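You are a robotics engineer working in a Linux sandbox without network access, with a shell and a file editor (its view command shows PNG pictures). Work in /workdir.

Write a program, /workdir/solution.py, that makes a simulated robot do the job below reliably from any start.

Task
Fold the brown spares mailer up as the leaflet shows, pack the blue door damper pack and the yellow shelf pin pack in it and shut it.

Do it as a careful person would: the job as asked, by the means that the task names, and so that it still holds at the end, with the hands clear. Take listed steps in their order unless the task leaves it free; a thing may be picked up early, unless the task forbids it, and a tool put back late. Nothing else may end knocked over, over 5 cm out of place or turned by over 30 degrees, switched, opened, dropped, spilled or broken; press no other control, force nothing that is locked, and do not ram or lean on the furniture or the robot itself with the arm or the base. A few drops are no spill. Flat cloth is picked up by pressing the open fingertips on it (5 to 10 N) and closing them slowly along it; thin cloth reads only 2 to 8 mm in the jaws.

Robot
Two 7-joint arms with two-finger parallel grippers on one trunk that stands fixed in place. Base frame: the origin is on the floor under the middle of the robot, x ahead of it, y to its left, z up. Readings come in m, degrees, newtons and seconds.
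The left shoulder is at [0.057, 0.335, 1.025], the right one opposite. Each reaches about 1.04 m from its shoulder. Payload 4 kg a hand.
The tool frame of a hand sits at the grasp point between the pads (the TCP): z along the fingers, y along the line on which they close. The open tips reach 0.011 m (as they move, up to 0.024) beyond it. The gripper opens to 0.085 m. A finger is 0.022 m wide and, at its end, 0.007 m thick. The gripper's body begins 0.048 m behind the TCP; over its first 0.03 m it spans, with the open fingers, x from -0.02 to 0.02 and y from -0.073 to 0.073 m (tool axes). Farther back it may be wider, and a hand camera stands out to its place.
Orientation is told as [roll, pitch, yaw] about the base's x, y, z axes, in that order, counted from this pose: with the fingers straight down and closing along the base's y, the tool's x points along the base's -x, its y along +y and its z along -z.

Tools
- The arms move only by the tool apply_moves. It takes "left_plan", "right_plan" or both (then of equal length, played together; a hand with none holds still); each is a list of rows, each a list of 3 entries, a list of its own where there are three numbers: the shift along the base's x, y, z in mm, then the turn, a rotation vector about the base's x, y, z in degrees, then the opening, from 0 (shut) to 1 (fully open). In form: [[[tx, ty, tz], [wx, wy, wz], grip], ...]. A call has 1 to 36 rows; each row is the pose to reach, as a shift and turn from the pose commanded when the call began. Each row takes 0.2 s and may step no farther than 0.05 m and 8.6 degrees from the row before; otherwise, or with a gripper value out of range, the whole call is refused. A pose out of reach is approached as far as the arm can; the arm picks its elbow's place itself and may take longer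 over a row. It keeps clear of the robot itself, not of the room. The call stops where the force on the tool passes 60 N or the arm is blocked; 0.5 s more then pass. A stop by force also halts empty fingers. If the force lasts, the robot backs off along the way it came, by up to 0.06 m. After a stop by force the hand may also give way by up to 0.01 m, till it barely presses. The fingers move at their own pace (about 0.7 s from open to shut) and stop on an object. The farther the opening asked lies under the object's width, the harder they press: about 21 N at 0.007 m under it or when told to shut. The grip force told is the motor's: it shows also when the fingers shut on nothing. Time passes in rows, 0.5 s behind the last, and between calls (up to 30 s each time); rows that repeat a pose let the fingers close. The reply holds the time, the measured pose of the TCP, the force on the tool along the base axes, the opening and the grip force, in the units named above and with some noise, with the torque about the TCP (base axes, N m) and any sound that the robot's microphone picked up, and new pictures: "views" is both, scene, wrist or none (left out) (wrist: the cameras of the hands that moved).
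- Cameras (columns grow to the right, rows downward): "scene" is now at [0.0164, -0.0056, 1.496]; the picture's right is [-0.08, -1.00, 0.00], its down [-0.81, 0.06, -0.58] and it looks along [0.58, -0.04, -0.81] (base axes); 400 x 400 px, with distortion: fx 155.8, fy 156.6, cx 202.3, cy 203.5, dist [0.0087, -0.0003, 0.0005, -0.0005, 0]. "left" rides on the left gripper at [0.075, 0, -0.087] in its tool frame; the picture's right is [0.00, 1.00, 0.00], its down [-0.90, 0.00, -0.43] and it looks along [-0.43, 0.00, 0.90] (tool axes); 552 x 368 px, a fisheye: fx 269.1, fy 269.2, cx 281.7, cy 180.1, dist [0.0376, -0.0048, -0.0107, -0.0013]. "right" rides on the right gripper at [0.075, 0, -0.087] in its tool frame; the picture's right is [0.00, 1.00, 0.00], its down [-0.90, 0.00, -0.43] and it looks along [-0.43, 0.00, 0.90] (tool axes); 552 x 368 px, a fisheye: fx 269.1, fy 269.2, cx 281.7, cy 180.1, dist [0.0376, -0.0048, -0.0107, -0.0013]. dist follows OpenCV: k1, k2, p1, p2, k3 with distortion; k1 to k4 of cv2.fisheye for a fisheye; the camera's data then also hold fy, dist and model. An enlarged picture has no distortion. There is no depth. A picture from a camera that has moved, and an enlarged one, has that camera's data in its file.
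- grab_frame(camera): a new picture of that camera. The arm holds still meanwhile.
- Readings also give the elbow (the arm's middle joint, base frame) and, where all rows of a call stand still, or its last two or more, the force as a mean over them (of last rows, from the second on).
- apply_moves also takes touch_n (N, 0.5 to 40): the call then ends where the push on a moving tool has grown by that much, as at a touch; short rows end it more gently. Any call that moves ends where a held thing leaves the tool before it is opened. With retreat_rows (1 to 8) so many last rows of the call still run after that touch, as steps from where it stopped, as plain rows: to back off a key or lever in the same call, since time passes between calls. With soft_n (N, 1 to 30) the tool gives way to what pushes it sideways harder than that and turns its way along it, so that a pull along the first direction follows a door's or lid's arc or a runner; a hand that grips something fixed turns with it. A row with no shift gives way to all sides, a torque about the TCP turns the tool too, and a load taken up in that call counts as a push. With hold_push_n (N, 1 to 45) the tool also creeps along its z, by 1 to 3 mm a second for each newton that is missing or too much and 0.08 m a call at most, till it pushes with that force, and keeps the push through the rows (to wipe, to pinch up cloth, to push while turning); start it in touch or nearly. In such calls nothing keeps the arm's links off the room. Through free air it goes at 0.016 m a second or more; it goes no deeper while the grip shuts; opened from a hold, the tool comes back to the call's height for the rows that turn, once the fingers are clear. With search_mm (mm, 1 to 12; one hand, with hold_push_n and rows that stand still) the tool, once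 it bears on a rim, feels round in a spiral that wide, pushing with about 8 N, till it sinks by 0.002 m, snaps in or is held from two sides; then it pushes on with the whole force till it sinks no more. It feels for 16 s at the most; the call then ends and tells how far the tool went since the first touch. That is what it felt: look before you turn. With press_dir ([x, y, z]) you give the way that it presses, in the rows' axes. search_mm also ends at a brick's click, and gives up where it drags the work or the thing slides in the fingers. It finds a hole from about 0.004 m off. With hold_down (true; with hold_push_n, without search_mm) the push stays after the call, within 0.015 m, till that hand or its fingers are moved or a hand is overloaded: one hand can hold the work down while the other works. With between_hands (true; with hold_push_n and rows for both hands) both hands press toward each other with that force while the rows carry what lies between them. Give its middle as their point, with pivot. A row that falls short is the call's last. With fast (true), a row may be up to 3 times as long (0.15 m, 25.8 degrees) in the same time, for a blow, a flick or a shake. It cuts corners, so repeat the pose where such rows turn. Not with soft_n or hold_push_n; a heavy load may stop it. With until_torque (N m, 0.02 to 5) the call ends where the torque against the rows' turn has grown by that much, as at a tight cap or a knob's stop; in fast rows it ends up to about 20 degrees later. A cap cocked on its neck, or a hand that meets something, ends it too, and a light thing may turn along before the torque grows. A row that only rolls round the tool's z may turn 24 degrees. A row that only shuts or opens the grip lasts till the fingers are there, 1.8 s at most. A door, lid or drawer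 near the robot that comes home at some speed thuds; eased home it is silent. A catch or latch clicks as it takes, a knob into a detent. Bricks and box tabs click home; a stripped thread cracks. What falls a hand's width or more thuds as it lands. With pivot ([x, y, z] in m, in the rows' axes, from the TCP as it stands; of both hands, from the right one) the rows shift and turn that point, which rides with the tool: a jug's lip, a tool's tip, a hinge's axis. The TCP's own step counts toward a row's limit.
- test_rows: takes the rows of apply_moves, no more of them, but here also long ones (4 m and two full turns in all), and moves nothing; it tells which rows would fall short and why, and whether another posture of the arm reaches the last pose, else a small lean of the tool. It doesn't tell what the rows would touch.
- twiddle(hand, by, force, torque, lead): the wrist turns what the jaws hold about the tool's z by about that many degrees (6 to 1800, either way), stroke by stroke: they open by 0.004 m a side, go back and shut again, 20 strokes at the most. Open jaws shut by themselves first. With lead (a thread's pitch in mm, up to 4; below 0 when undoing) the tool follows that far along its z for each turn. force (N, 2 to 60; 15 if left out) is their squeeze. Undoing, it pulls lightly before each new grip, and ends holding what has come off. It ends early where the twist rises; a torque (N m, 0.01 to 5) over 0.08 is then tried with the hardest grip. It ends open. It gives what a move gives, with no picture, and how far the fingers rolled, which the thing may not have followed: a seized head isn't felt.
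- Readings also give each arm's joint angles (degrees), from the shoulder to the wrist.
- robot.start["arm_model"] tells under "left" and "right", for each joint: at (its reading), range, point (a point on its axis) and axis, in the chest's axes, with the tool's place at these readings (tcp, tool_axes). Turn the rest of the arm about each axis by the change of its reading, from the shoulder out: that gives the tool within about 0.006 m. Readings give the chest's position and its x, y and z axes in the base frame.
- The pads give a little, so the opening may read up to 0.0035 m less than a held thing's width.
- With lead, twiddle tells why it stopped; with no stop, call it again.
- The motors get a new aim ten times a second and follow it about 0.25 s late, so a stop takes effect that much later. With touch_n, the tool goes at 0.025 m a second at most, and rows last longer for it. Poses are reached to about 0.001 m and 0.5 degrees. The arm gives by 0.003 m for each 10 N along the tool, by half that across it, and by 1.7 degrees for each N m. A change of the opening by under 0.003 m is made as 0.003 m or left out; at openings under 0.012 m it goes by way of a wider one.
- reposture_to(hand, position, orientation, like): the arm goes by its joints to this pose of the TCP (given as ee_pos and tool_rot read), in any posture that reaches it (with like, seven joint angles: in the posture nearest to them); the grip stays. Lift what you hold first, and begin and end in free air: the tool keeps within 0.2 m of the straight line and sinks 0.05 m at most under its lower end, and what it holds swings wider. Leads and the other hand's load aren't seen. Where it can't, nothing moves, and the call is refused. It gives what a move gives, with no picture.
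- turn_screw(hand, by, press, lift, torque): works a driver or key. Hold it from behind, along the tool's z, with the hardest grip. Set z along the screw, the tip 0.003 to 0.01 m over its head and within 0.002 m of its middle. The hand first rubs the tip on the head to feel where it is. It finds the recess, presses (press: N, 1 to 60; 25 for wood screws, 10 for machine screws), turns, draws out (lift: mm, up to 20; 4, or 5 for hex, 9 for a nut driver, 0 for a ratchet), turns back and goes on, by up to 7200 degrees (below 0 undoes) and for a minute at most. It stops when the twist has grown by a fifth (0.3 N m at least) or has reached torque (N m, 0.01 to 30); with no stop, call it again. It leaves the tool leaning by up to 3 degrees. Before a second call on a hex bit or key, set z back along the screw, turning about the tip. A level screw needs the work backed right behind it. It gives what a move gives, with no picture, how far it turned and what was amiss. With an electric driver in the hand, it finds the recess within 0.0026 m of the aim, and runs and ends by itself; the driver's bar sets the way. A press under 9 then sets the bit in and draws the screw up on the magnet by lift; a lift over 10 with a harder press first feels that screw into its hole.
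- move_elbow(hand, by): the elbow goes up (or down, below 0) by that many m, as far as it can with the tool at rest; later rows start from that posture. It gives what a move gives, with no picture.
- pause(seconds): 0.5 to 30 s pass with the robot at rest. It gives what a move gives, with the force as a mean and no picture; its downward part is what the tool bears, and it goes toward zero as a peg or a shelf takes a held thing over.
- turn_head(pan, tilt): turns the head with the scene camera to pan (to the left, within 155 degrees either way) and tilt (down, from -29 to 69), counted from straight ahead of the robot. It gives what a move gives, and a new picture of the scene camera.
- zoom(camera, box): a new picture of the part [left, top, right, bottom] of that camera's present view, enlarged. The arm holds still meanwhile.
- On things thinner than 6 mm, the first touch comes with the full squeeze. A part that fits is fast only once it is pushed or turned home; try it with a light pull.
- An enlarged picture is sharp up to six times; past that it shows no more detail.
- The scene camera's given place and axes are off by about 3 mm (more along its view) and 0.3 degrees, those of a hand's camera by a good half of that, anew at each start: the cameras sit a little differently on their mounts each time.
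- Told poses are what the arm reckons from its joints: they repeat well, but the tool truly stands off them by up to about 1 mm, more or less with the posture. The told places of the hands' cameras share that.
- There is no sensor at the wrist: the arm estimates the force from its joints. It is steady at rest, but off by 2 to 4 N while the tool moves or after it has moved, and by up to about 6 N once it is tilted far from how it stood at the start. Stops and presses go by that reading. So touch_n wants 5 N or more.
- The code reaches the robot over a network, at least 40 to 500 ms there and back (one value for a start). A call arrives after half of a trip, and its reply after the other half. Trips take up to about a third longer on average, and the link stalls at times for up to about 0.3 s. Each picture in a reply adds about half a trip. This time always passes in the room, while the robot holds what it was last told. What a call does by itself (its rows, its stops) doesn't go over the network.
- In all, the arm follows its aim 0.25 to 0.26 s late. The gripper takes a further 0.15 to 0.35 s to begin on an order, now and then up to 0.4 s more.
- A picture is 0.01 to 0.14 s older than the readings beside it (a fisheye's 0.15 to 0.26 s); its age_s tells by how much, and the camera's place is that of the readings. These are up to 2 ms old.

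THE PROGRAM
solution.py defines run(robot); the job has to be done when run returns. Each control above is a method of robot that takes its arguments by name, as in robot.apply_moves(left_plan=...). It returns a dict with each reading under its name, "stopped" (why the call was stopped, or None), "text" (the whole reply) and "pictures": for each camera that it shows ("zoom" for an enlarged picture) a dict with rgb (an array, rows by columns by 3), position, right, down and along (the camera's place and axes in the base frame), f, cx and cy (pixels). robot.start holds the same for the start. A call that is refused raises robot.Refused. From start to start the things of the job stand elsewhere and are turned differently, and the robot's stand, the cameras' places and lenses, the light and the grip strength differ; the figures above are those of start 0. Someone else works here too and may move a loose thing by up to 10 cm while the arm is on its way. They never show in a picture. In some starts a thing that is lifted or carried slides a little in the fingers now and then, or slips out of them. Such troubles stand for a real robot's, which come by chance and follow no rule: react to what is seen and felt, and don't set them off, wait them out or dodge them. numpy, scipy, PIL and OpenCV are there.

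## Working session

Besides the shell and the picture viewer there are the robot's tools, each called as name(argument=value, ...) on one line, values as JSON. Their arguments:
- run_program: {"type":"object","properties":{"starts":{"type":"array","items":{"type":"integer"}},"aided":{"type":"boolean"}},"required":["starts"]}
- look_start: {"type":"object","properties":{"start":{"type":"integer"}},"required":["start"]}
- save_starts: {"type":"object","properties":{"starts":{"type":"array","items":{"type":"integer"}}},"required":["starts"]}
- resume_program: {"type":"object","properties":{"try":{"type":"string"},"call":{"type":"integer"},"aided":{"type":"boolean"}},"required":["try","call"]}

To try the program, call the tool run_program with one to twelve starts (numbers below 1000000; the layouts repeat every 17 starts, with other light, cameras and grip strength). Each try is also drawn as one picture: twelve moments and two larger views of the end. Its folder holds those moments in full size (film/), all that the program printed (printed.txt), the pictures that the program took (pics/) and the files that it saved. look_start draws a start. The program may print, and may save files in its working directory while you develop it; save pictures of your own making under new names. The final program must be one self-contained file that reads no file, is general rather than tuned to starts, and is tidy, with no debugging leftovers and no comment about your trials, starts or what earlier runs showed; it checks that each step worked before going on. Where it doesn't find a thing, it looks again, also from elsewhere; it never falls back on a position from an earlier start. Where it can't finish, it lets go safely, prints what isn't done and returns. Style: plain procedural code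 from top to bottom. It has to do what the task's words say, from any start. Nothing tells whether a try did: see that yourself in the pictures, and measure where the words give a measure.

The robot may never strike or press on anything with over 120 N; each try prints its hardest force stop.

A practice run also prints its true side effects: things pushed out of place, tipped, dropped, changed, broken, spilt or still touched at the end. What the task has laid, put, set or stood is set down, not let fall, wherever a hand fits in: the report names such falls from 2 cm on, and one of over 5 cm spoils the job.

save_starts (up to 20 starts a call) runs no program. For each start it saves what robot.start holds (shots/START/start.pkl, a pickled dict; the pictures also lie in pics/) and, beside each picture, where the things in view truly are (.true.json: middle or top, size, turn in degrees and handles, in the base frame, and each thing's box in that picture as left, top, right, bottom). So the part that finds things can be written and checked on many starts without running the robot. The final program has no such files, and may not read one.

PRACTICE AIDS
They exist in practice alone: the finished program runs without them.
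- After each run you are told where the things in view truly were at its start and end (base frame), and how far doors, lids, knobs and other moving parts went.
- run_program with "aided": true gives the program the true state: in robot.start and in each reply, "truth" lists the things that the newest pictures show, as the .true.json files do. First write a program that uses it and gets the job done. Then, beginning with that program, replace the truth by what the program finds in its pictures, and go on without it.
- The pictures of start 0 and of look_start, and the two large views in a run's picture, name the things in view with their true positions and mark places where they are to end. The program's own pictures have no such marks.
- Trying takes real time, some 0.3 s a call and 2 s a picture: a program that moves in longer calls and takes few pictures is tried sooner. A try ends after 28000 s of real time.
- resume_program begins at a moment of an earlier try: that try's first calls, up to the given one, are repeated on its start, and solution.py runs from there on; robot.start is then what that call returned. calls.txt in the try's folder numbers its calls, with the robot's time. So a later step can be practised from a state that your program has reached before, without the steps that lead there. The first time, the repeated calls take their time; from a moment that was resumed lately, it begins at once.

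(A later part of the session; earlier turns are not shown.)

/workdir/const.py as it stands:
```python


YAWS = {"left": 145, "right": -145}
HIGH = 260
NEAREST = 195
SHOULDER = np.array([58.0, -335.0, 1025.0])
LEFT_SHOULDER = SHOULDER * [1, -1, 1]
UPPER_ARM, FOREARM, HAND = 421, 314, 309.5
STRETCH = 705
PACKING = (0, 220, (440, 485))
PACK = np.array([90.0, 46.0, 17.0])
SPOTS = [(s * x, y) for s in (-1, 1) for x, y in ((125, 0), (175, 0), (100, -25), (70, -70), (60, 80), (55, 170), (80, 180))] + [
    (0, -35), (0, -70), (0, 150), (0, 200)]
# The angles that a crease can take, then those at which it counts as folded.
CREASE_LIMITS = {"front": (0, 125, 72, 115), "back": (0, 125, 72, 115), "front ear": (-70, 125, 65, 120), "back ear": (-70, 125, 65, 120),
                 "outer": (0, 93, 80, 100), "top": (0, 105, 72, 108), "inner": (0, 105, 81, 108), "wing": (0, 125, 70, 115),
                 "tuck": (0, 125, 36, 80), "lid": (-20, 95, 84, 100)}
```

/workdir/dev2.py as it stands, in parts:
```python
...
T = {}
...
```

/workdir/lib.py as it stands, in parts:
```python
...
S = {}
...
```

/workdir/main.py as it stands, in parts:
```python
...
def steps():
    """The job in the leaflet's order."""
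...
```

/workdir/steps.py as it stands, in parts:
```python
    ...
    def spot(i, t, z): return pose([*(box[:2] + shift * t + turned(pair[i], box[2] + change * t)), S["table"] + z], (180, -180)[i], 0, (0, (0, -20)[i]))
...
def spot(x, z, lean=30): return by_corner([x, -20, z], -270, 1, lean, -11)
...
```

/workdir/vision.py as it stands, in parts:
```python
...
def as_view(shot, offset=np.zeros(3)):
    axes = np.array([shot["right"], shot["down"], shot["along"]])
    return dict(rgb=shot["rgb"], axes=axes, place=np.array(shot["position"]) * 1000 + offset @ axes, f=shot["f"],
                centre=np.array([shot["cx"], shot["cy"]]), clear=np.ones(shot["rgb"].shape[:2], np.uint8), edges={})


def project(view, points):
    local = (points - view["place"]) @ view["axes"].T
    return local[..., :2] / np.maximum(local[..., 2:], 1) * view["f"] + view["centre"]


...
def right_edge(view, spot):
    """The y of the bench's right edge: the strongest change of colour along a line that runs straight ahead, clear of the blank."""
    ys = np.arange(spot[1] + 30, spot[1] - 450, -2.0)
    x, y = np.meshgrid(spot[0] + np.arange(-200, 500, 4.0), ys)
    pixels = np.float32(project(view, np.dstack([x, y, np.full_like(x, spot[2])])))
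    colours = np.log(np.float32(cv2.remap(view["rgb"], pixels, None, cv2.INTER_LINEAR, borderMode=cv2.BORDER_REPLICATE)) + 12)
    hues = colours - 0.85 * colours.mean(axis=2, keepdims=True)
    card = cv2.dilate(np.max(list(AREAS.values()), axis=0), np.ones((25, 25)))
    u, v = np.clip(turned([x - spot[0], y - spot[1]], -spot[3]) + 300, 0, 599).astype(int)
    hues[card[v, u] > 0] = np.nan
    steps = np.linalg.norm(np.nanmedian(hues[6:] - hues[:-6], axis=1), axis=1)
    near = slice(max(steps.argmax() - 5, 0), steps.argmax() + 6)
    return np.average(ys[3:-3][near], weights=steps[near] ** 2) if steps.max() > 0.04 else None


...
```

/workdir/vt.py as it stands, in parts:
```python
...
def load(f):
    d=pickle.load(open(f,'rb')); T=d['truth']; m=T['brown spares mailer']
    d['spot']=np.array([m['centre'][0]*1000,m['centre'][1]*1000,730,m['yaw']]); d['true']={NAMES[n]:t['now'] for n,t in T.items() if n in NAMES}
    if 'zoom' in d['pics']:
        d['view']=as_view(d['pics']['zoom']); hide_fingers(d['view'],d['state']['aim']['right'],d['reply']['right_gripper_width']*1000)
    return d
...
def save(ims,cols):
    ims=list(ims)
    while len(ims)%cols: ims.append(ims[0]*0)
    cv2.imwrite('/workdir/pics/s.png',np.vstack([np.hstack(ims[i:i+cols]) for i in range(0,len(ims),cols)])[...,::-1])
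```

```bash
cd /workdir && cat t2.py t3.py dev2.py dev3.py lg.sh; ls; ls tries 2>/dev/null | tail -30
```

```text
exec(open('/workdir/vt.py').read())
for f in sorted(glob.glob('runs/03[236]_*/look01.pkl')):
    d=pickle.load(open(f,'rb')); T=d['truth']; m=T['brown spares mailer']
    if 'mailer leaflet' not in T: continue
    v=as_view(d['pics'].get('scene') or d['pics']['zoom']); sp=np.array([m['centre'][0]*1000,m['centre'][1]*1000,730,m['yaw']])
    print(f[5:-11], round(right_edge(v,sp)-(T['mailer leaflet']['centre'][1]*1000-530),1),end='; ')
import json,glob,time,sys
exec(''.join(open('/workdir/'+f).read() for f in ('lib.py','const.py','model.py','vision.py','main.py')))
np.set_printoptions(precision=0,suppress=True)
rng=np.random.default_rng(int(sys.argv[1])); jit=float(sys.argv[2])
for s in range(17):
    T={}
    for f in glob.glob(f'/workdir/shots/{s}/pics/*.true.json'):
        T.update({t['name']:t for t in json.load(open(f))['things']})
    S.update(table=730,edge=T['mailer leaflet']['centre'][1]*1000-532)
    try: S['packs']={c:np.array([*np.array(t['centre'][:2])*1000,t['yaw'],46.]) for c in ('blue','yellow') for n,t in T.items() if n.startswith(c)}
    except Exception as e: print(s,e); continue
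    if len(S['packs'])<2: print(s,'missing'); continue
    S['ahead']=np.clip(min(pack_corners(p,0)[:,0].min() for p in S['packs'].values())-235,425,545)
    for p in S['packs'].values():
        p[:2]+=turned([jit*rng.random(),0],360*rng.random()); p[2]+=jit*rng.normal()/3; p[1]=np.clip(p[1],S['edge']+40,S['edge']+415)
    S['box']=np.array([np.interp(S['ahead'],(445,545),PACKING[2]),S['edge']+220,0]); out=f"{s} e{S['edge']:.0f} X{S['box'][0]:.0f}"
    for c in ('blue','yellow'):
        out+=f" | {c[0]}{S['packs'][c][:3]}"
        for k in range(8):
            if grasping(c,6,22)[1]<=0: out+=' ok'; break
            t=time.time(); poses,end=best_stroke(c); S['packs'][c][:2]=end
            out+=f" >{end}(r{min(hand_room(p,c) for p in poses):.0f} s{max(map(stretch,poses)):.0f})"
        S['packs'][c][:2]=S['box'][:2]
    print(out.replace('.',''))
print(time.time()-t)


# ---- development helpers
import time, pickle, inspect
np.set_printoptions(precision=1, suppress=True, linewidth=200)
T = {}
def absorb(r):
    for t in r.get('truth', []) or []:
        T[t['name'].replace('brown spares mailer ', '')] = t
def short(n): return ''.join(w[0] for w in n.split()).upper() if n != 'lid' else 'lid'
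def angles(r):
    seen = {t['name'].replace('brown spares mailer ', ''): t for t in r.get('truth', []) or []}
    m = seen.get('brown spares mailer')
    out = {short(n): round(t['now']) for n, t in sorted(seen.items()) if 'now' in t}
    if m: out['M'] = ([round(1000 * c) for c in m['centre']], round(m['yaw']), m['tilt'])
    for n, t in seen.items():
        if n.endswith('pack'): out[n[0]] = ([round(1000 * c) for c in t['centre']], round(t['yaw']), t['tilt'])
    old = S.setdefault('old', {}); new = {k: v for k, v in out.items() if old.get(k, 0) != v}; old.update(out)
    return ' '.join(f'{k}={v}'.replace(' ', '') for k, v in new.items())
def where():
    return '/'.join(f.function for f in inspect.stack(0)[2:9][::-1] if f.function not in ('move', 'call', 'run', 'work', '<module>', '_run_code', 'run_path', '_run_module_code', 'attempt', 'fold', 'as_view', 'fitted', 'seen_pack', 'sighted'))
def call(name, **arguments):
    r = getattr(S["robot"], name)(**arguments)
    if 'clock' in r: S["reply"] = r
    absorb(r); S['n'] = S.get('n', 0) + 1
    with open('log.txt', 'a') as f:
        if 'left_elbow' in r:
            hs = [h for h in HANDS if h + '_plan' in arguments] or HANDS
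            loc = lambda v: turned(v, -S['box'][2]) if 'box' in S else v
            org = np.array([*S['box'][:2], S['table']]) if 'box' in S else 0
            extra = ' '.join(l for l in r['text'].split('\n') if not l.startswith(('hardest', 'stops so', 'left_', 'right_', 'chest', 'head', 'clock', 'left joint', 'right joint'))).strip()
            print(S['n'], f"{r['clock']:.0f}", where(), *[f"{h[0]}{np.round(loc(measured(h)[:3] - org)).astype(int)} F{np.round(loc(force(h))).astype(int)} w{width(h):.0f}".replace('[ ', '[').replace('  ', ' ').replace('  ', ' ') for h in hs], angles(r), ('STOP ' if r['stopped'] else '') + extra[:260], file=f)
        else: print(S['n'], name, where(), angles(r), file=f)
    if 'left_elbow' in r:
        with open('joints.txt', 'a') as f:
            print(S['n'], *[f"{h[0]} {np.round(measured(h)[:6]).astype(int)} el {np.round(np.array(r[h + '_elbow']) * 1000).astype(int)} j {np.round(r[h + '_joint angles']).astype(int)}" for h in HANDS], file=f)
    return r
def keep(tag, pics):
    S['k'] = S.get('k', 0) + 1
    pickle.dump(dict(tag=tag, n=S['n'], pics=pics, truth=dict(T), reply={k: v for k, v in S['reply'].items() if k not in ('pictures', 'truth')},
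        state={k: S[k] for k in ('box', 'bends', 'edge', 'table', 'ahead', 'packs', 'aim') if k in S}), open(f'look{S["k"]:02d}.pkl', 'wb'))


NAMES={'front wall':'front','back wall':'back','lid':'lid','tuck flap':'tuck'}
for w_,s_ in (('left',-1),('right',1)):
    NAMES.update({f'{w_} front ear':('front ear',s_),f'{w_} back ear':('back ear',s_),f'{w_} outer wall':('outer',s_),f'{w_} wall top':('top',s_),f'{w_} inner wall':('inner',s_),f'{w_} lid wing':('wing',s_)})
def note(*a):
    with open('looks.txt','a') as f: print(S.get('n'),f"{S['reply']['clock']:.0f}s",*a,file=f)
def nm(k): return k if isinstance(k,str) else ''.join(w[0] for w in k[0].split())+'%+d'%k[1]
def keep(tag, pics, **more):
    S['k'] = S.get('k', 0) + 1
    pickle.dump(dict(tag=tag, n=S['n'], pics=pics, truth=dict(T), reply={k: v for k, v in S['reply'].items() if k not in ('pictures', 'truth')},
        state={k: S[k] for k in ('box', 'bends', 'edge', 'table', 'ahead', 'packs', 'aim', 'offset') if k in S}, **more), open(f'look{S["k"]:02d}.pkl', 'wb'))
_as_view, _fitted, _seen_pack, _run, _survey = as_view, fitted, seen_pack, run, survey
def as_view(shot, *a):
    if shot['f'] > 230: keep(where(), dict(zoom=shot) if a else dict(scene=shot))
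    return _as_view(shot, *a)
def fitted(view, spot, bends, doubtful, rising):
    score, new, b = r = _fitted(view, spot, bends, doubtful, rising)
    m = T.get('brown spares mailer'); true = {NAMES[n]: t['now'] for n, t in T.items() if n in NAMES}
    err = '' if not m else np.array([*turned(new[:2] - np.array(m['centre'][:2]) * 1000, -new[3]), new[2] - 730, wrapped(new[3] - m['yaw'])])
    note(f"#{S['k']}", where()[:34], 'q%.2f' % quality(view, *r), np.round(new).astype(int), 'err', err, ' '.join(f"{nm(k)}={b[k]:.0f}" + (f"/{true[k]:.0f}" if k in true else '') for k in b if any(k in g for g in doubtful) or abs(b[k] - true.get(k, b[k])) > 7))
    return r
def seen_pack(view, colour, base):
    m, p = r = _seen_pack(view, colour, base); t = [x for n, x in T.items() if n.startswith(colour)]
    if m < 7: note(f"#{S['k']}", where()[:34], colour, 'm%.1f' % m, np.round(p).astype(int), *([np.array([*(p[:2] - np.array(t[0]['centre'][:2]) * 1000), wrapped(2 * (p[2] - t[0]['yaw'])) / 2])] if t else []))
    return r
def survey():
    _survey(); note('table %.1f edge %.0f ahead %.0f offset' % (S['table'], S['edge'], S['ahead']), S['offset'], 'true edge', round(T['mailer leaflet']['centre'][1] * 1000 - 530) if T else '')
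def run(robot):
    absorb(robot.start); t0 = time.time(); _run(robot); note('real', round(time.time() - t0))
#!/bin/bash
# lg.sh RUN from to [width]
sed -n "$2,$3p" /workdir/runs/$1/log.txt | sed 's/; the commanded pose.*//; s/stopped in //' | cut -c1-${4:-170}
__pycache__
aid.py
clear.py
const.py
d1.py
d2.py
dev.py
dev2.py
dev3.py
dry.py
e1.py
e10.py
e11.py
e12.py
e13.py
e14.py
e15.py
e2.py
e20.py
e21.py
e3.py
e4.py
e5.py
e6.py
e7.py
e8.py
e9.py
film.py
geo.py
lf.py
lg.sh
lib.py
lk.py
main.py
main_031.py
mk.sh
mk2.sh
model.py
ortho.py
pics
runs
sheet.py
shots
solution.py
start0
steps.py
steps_old.py
t1.py
t2.py
t3.py
tl.py
vision.py
vt.py
vt2.py
vt3.py
xlib.py
```

```bash
cd /workdir && cat vt.py && python3 t2.py; cat > t4.py <<'E'
exec(open('/workdir/vt.py').read())
import matplotlib
E
python3 -c "import matplotlib; print(matplotlib.__version__)"
```

```text
import sys,pickle,glob,time
exec(''.join(open('/workdir/'+f).read() for f in ('lib.py','const.py','model.py','vision.py')))
np.set_printoptions(precision=1, suppress=True, linewidth=200)
NAMES={'front wall':'front','back wall':'back','lid':'lid','tuck flap':'tuck'}
for w,s in (('left',-1),('right',1)):
    NAMES.update({f'{w} front ear':('front ear',s),f'{w} back ear':('back ear',s),f'{w} outer wall':('outer',s),f'{w} wall top':('top',s),f'{w} inner wall':('inner',s),f'{w} lid wing':('wing',s)})
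def load(f):
    d=pickle.load(open(f,'rb')); T=d['truth']; m=T['brown spares mailer']
    d['spot']=np.array([m['centre'][0]*1000,m['centre'][1]*1000,730,m['yaw']]); d['true']={NAMES[n]:t['now'] for n,t in T.items() if n in NAMES}
    if 'zoom' in d['pics']:
        d['view']=as_view(d['pics']['zoom']); hide_fingers(d['view'],d['state']['aim']['right'],d['reply']['right_gripper_width']*1000)
    return d
def draw(view,spot,bends,k=1,crop=None):
    im=cv2.resize(view['rgb']//(2-view['clear'][...,None]),None,fx=k,fy=k,interpolation=cv2.INTER_CUBIC)
    for u,v in (project(view,spot[:3]+visible_rims(view,spot,bends)[:,0])+.5)*k-.5:
        if 0<=u<im.shape[1]-1 and 0<=v<im.shape[0]-1: im[int(v+.5):int(v+.5)+(k>1)+1,int(u+.5):int(u+.5)+(k>1)+1]=(0,0,255)
    return im
def save(ims,cols):
    ims=list(ims)
    while len(ims)%cols: ims.append(ims[0]*0)
    cv2.imwrite('/workdir/pics/s.png',np.vstack([np.hstack(ims[i:i+cols]) for i in range(0,len(ims),cols)])[...,::-1])
032_start0 -9.6; 032_start1 -2.1; 032_start10 50.5; 032_start11 1.1; 032_start12 53.4; 032_start2 -0.2; 032_start3 -2.9; 032_start4 51.8; 032_start6 -0.7; 032_start7 -3.8; 032_start8 -5.5; 032_start9 -4.5; 033_start18 4.7; 033_start19 -5.8; 033_start20 -6.5; 033_start41 -1.2; 036_start20 -6.5; 036_start21 54.1; 036_start25 -3.7; 036_start26 -0.1; 036_start27 56.7; 036_start34 -10.0; Traceback (most recent call last):
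  File "<string>", line 1, in <module>
    import matplotlib; print(matplotlib.__version__)
    ^^^^^^^^^^^^^^^^^
ModuleNotFoundError: No module named 'matplotlib'
```

```bash
cd /workdir && cat > t4.py <<'E'
exec(open('/workdir/vt.py').read())
ims=[]
for f in ['032_start10','032_start12','032_start4','036_start21','036_start27','032_start0']:
    d=pickle.load(open(f'runs/{f}/look01.pkl','rb')); T=d['truth']; m=T['brown spares mailer']
    v=as_view(d['pics'].get('scene') or d['pics']['zoom']); spot=np.array([m['centre'][0]*1000,m['centre'][1]*1000,730,m['yaw']])
    e=T['mailer leaflet']['centre'][1]*1000-530
    ys = np.arange(spot[1] + 130, spot[1] - 450, -1.5)
    x, y = np.meshgrid(spot[0] + np.arange(-350, 600, 1.5), ys)
    px = np.float32(project(v, np.dstack([x, y, np.full_like(x, spot[2])])))
    im=cv2.remap(v['rgb'],px,None,cv2.INTER_LINEAR)
    im[np.abs(ys-e).argmin(),::6]=(255,0,0)
    im[np.abs(ys-right_edge(v,spot)).argmin(),::6]=(0,0,255)
    ims.append(im)
save(ims,2)
E
python3 t4.py
```

```text
(no output)
```

View /workdir/pics/s.png

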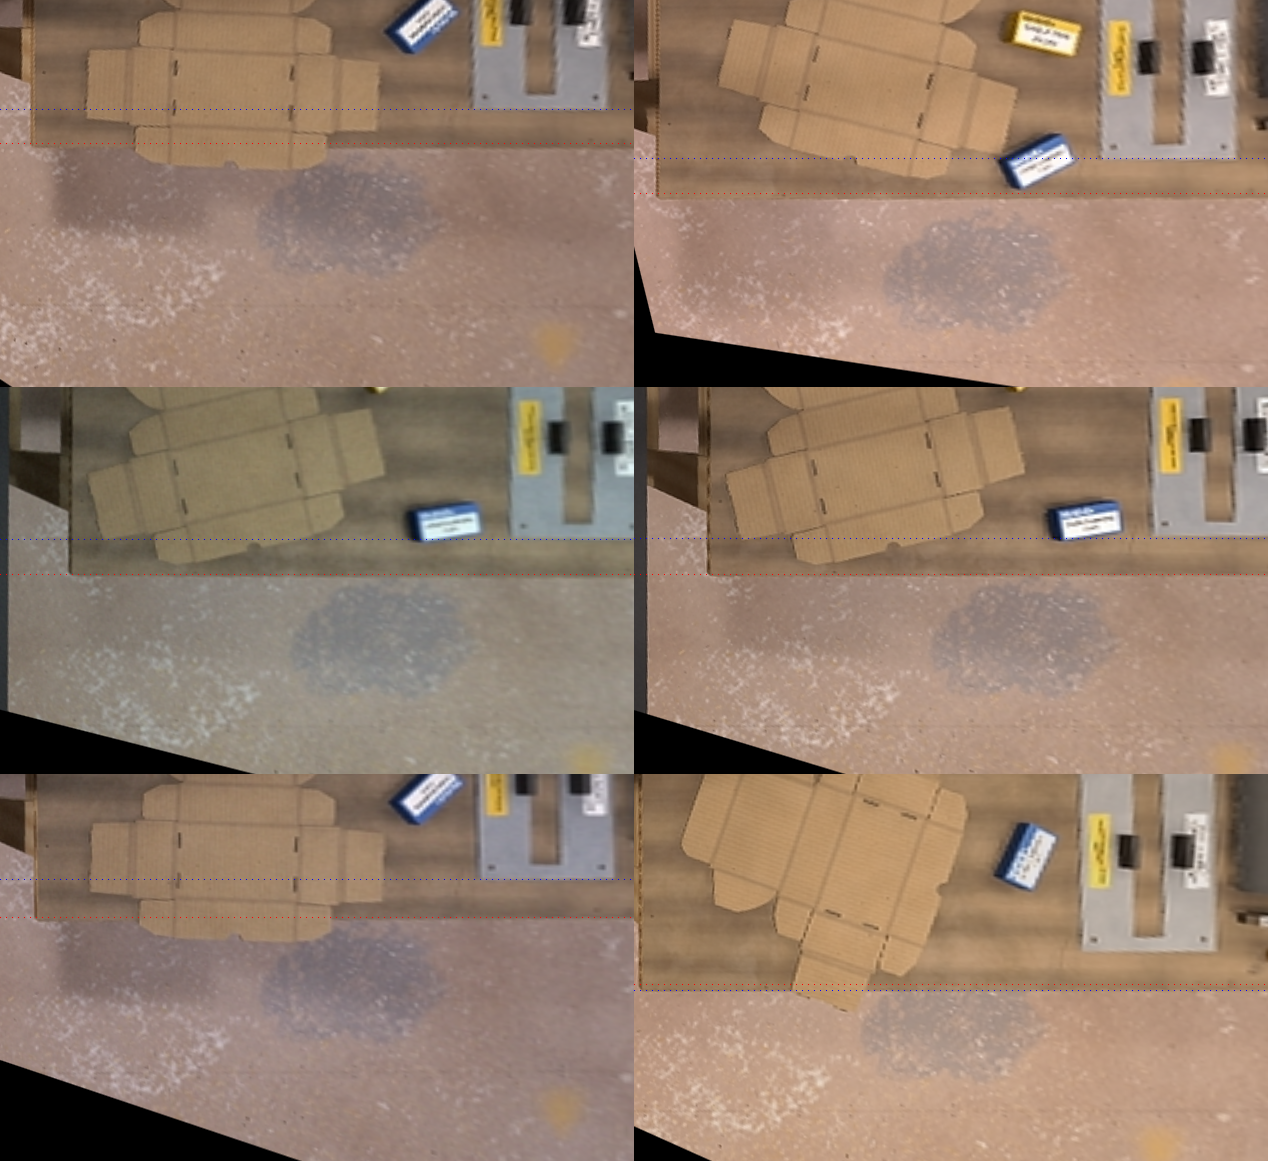

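```bash
cd /workdir && cat > t4.py <<'E'
exec(open('/workdir/vt.py').read())
ims=[]
for f in ['032_start10','032_start12','032_start4','036_start21','036_start27','032_start0']:
    d=pickle.load(open(f'runs/{f}/look01.pkl','rb')); T=d['truth']; m=T['brown spares mailer']
    v=as_view(d['pics'].get('scene') or d['pics']['zoom']); spot=np.array([m['centre'][0]*1000,m['centre'][1]*1000,730,m['yaw']])
    e=T['mailer leaflet']['centre'][1]*1000-530
    ys = np.arange(spot[1] + 130, spot[1] - 450, -2.5)
    x, y = np.meshgrid(spot[0] + np.arange(-350, 1250, 2.5), ys)
    px = np.float32(project(v, np.dstack([x, y, np.full_like(x, spot[2])])))
    im=cv2.remap(v['rgb'],px,None,cv2.INTER_LINEAR)
    im[np.abs(ys-e).argmin(),::6]=(255,0,0)
    ims.append(im)
save(ims,2)
E
python3 t4.py
```

```text
(no output)
```

View /workdir/pics/s.png

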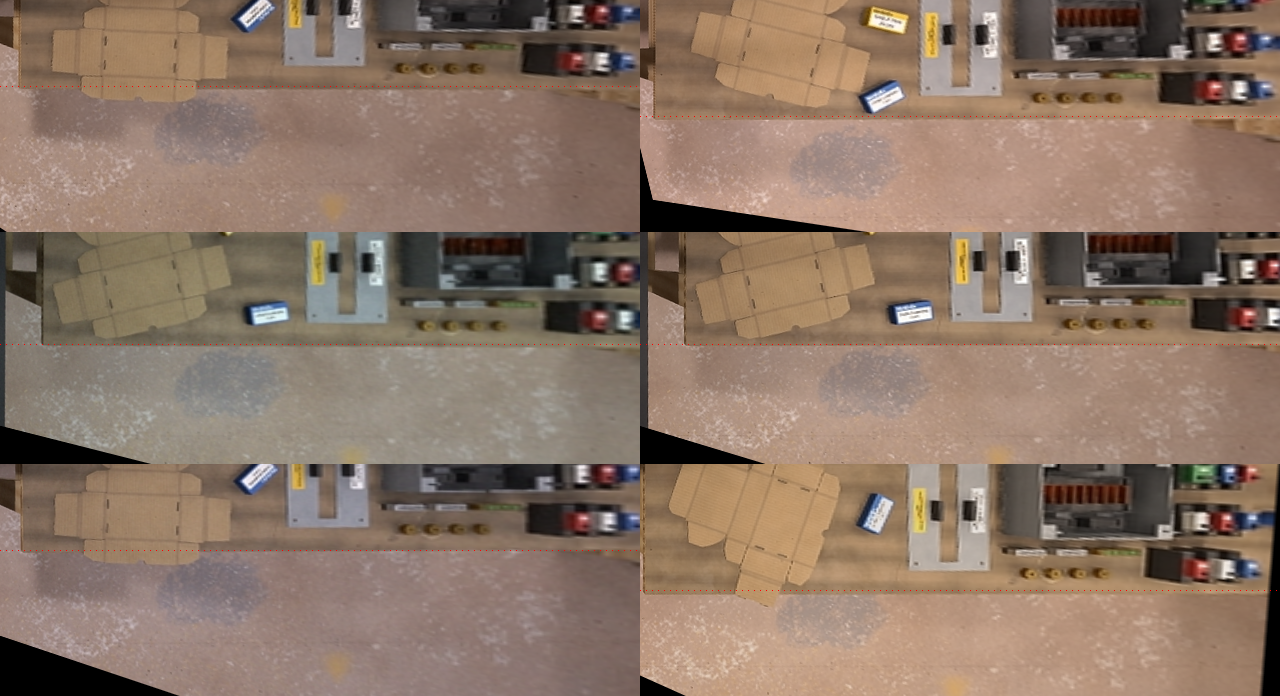

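```bash
cd /workdir && sed -i 's/np.arange(-200, 500, 4.0), ys/np.arange(-200, 900, 4.0), ys/' vision.py && cat > t4.py <<'E'
exec(open('/workdir/vt.py').read().replace("exec(''.join(open('/workdir/'+f).read() for","exec(''.join(open('/workdir/'+f).read().replace('    near = slice(','    S[\"st\"]=steps,ys[3:-3]\\n    near = slice(') for"))
for f in sorted(glob.glob('runs/03[236]_*/look01.pkl')):
    d=pickle.load(open(f,'rb')); T=d['truth']; m=T['brown spares mailer']
    if 'mailer leaflet' not in T: continue
    v=as_view(d['pics'].get('scene') or d['pics']['zoom']); sp=np.array([m['centre'][0]*1000,m['centre'][1]*1000,730,m['yaw']])
    e=T['mailer leaflet']['centre'][1]*1000-530
    r=right_edge(v,sp); st,ys=S['st']
    print(f[5:-11], round(r-e,1), 'peak %.3f inside %.3f outside %.3f'%(st[abs(ys-e)<14].max(), st[ys>e+18].max(), st[ys<e-24].max()))
E
python3 t4.py
```

```text
032_start0 -9.2 peak 0.104 inside 0.037 outside 0.010
032_start1 -2.7 peak 0.097 inside 0.091 outside 0.006
032_start10 52.4 peak 0.100 inside 0.187 outside 0.008
032_start11 62.9 peak 0.092 inside 0.157 outside 0.007
032_start12 55.0 peak 0.111 inside 0.153 outside 0.010
032_start2 61.6 peak 0.094 inside 0.101 outside 0.006
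032_start3 -2.7 peak 0.102 inside 0.020 outside 0.007
032_start4 54.5 peak 0.100 inside 0.182 outside 0.007
032_start6 -1.4 peak 0.102 inside 0.029 outside 0.008
032_start7 58.9 peak 0.108 inside 0.112 outside 0.005
032_start8 -5.7 peak 0.101 inside 0.021 outside 0.006
032_start9 -5.0 peak 0.099 inside 0.096 outside 0.006
033_start18 65.6 peak 0.098 inside 0.103 outside 0.006
033_start19 55.4 peak 0.101 inside 0.116 outside 0.006
033_start20 -7.5 peak 0.113 inside 0.021 outside 0.009
033_start41 62.2 peak 0.111 inside 0.125 outside 0.005
036_start20 -7.5 peak 0.112 inside 0.024 outside 0.009
036_start21 58.2 peak 0.105 inside 0.178 outside 0.012
036_start25 -3.5 peak 0.101 inside 0.020 outside 0.004
036_start26 62.5 peak 0.101 inside 0.103 outside 0.007
036_start27 59.6 peak 0.091 inside 0.160 outside 0.009
036_start34 -12.2 peak 0.101 inside 0.040 outside 0.007
```

```bash
cd /workdir && python3 - <<'E'
s=open('vision.py').read()
s=s.replace('''the strongest change of colour along''','''the outermost change of colour along''')
s=s.replace("np.arange(-200, 900, 4.0), ys","np.arange(-200, 700, 4.0), ys")
s=s.replace('''    near = slice(max(steps.argmax() - 5, 0), steps.argmax() + 6)
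    return np.average(ys[3:-3][near], weights=steps[near] ** 2) if steps.max() > 0.04 else None
''','''    if steps.max() < 0.045:
        return None
    last = np.flatnonzero(steps >= 0.045)[-1]
    near = slice(max(last - 9, 0), last + 4)
    return np.average(ys[3:-3][near], weights=steps[near] ** 2)
''')
open('vision.py','w').write(s)
E
python3 t2.py; echo; python3 t3.py 0 0
```

```text
032_start0 -9.2; 032_start1 -2.5; 032_start10 -8.0; 032_start11 1.5; 032_start12 -7.7; 032_start2 0.2; 032_start3 -2.8; 032_start4 -4.1; 032_start6 -1.0; 032_start7 -3.9; 032_start8 -5.7; 032_start9 -4.7; 033_start18 4.7; 033_start19 -5.4; 033_start20 -6.9; 033_start41 -1.0; 036_start20 -7.0; 036_start21 -2.5; 036_start25 -3.6; 036_start26 0.0; 036_start27 -2.5; 036_start34 -11.5; 
0 e-297 X464 | b[825 -97  65] >[ 643 -202](r91 s675) ok | y[ 783  115 -158] >[616  85](r7 s664) ok
1 e-198 X485 | b[ 833 -117   18] ok | y[846  63 117] >[654 -98](r59 s678) ok
2 e-246 X463 | b[ 779 -162  175] ok | y[ 853   42 -100] >[ 631 -144](r64 s691) ok
3 e-298 X480 | b[830  78  -4] >[648 -27](r19 s689) >[ 648 -197](r23 s672) ok | y[ 820 -178  151] >[ 650 -178](r79 s666) ok
4 e-198 X440 | b[ 808 -115    9] ok | y[727 120  38] >[602 -97](r23 s667) ok
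5 e-248 X474 | b[ 797 -145  -73] >[ 667 -145](r64 s670) ok | y[786  -5  80] >[ 677 -135](r47 s661) ok
6 e-248 X478 | b[915  51 126] >[ 655 -168](r45 s729) ok | y[811 151  -5] >[726 120](r8 s708) >[ 641 -115](r-15 s670) >[ 650 -164](r11 s641) ok
7 e-99 X457 | b[856 126 -97] >[610  83](r23 s719) >[618 132](r7 s673) >[580 100](r-5 s624) >[533  83](r-7 s676) >[783  83](r-22 s675) >[655  60](r8 s635) ok | y[768 -16 146] >[640   7](r85 s639) >[615  50](r41 s678) >[606   1](r11 s676) ok
8 e-199 X485 | b[ 819 -108 -114] >[652 -78](r73 s666) ok | y[895 111  84] >[904  62](r32 s716) >[694  62](r10 s725) ok
9 e-148 X483 | b[826 -81  34] >[659 -51](r56 s648) ok | y[ 908   29 -155] >[865  54](r145 s714) >[667 -18](r61 s706) ok
10 e-199 X485 | b[ 831  -11 -137] >[684 -96](r67 s651) ok | y[851 165 -56] >[665 -57](r17 s734) ok
11 e-198 X440 | b[767 -45 105] >[ 607 -103](r88 s668) ok | y[730 211 147] >[681 202](r13 s675) >[596  55](r-20 s643) >[571  12](r10 s676) >[571 -78](r-11 s664) ok
12 e-145 X477 | b[812 -92  27] ok | y[820  95 -14] >[659 -40](r65 s683) ok
13 e-249 X485 | b[ 873 -168   60] >[ 666 -132](r86 s670) ok | y[896  28 142] >[ 674 -158](r72 s708) ok
14 e-249 X485 | b[837 -28 -88] >[ 655 -133](r71 s676) ok | y[885 136   2] >[935 136](r43 s693) >[985 136](r42 s736) >[1035  136](r41 s780) >[1082  153](r42 s825) >[1129  170](r26 s875) >[1179  170](r9 s924) >[1229  170](r8 s969) >[1279  170](r8 s1015)
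15 e-199 X471 | b[798 -58 166] >[631 -88](r75 s669) >[680 -79](r14 s630) >[633 -96](r80 s676) ok | y[ 842  105 -152] >[ 656 -117](r58 s711) ok
16 e-199 X473 | b[810 -31 -29] >[650 -89](r21 s664) >[699 -80](r19 s647) ok | y[802  67 -17] >[667 -94](r48 s655) ok
0.8231978416442871
```

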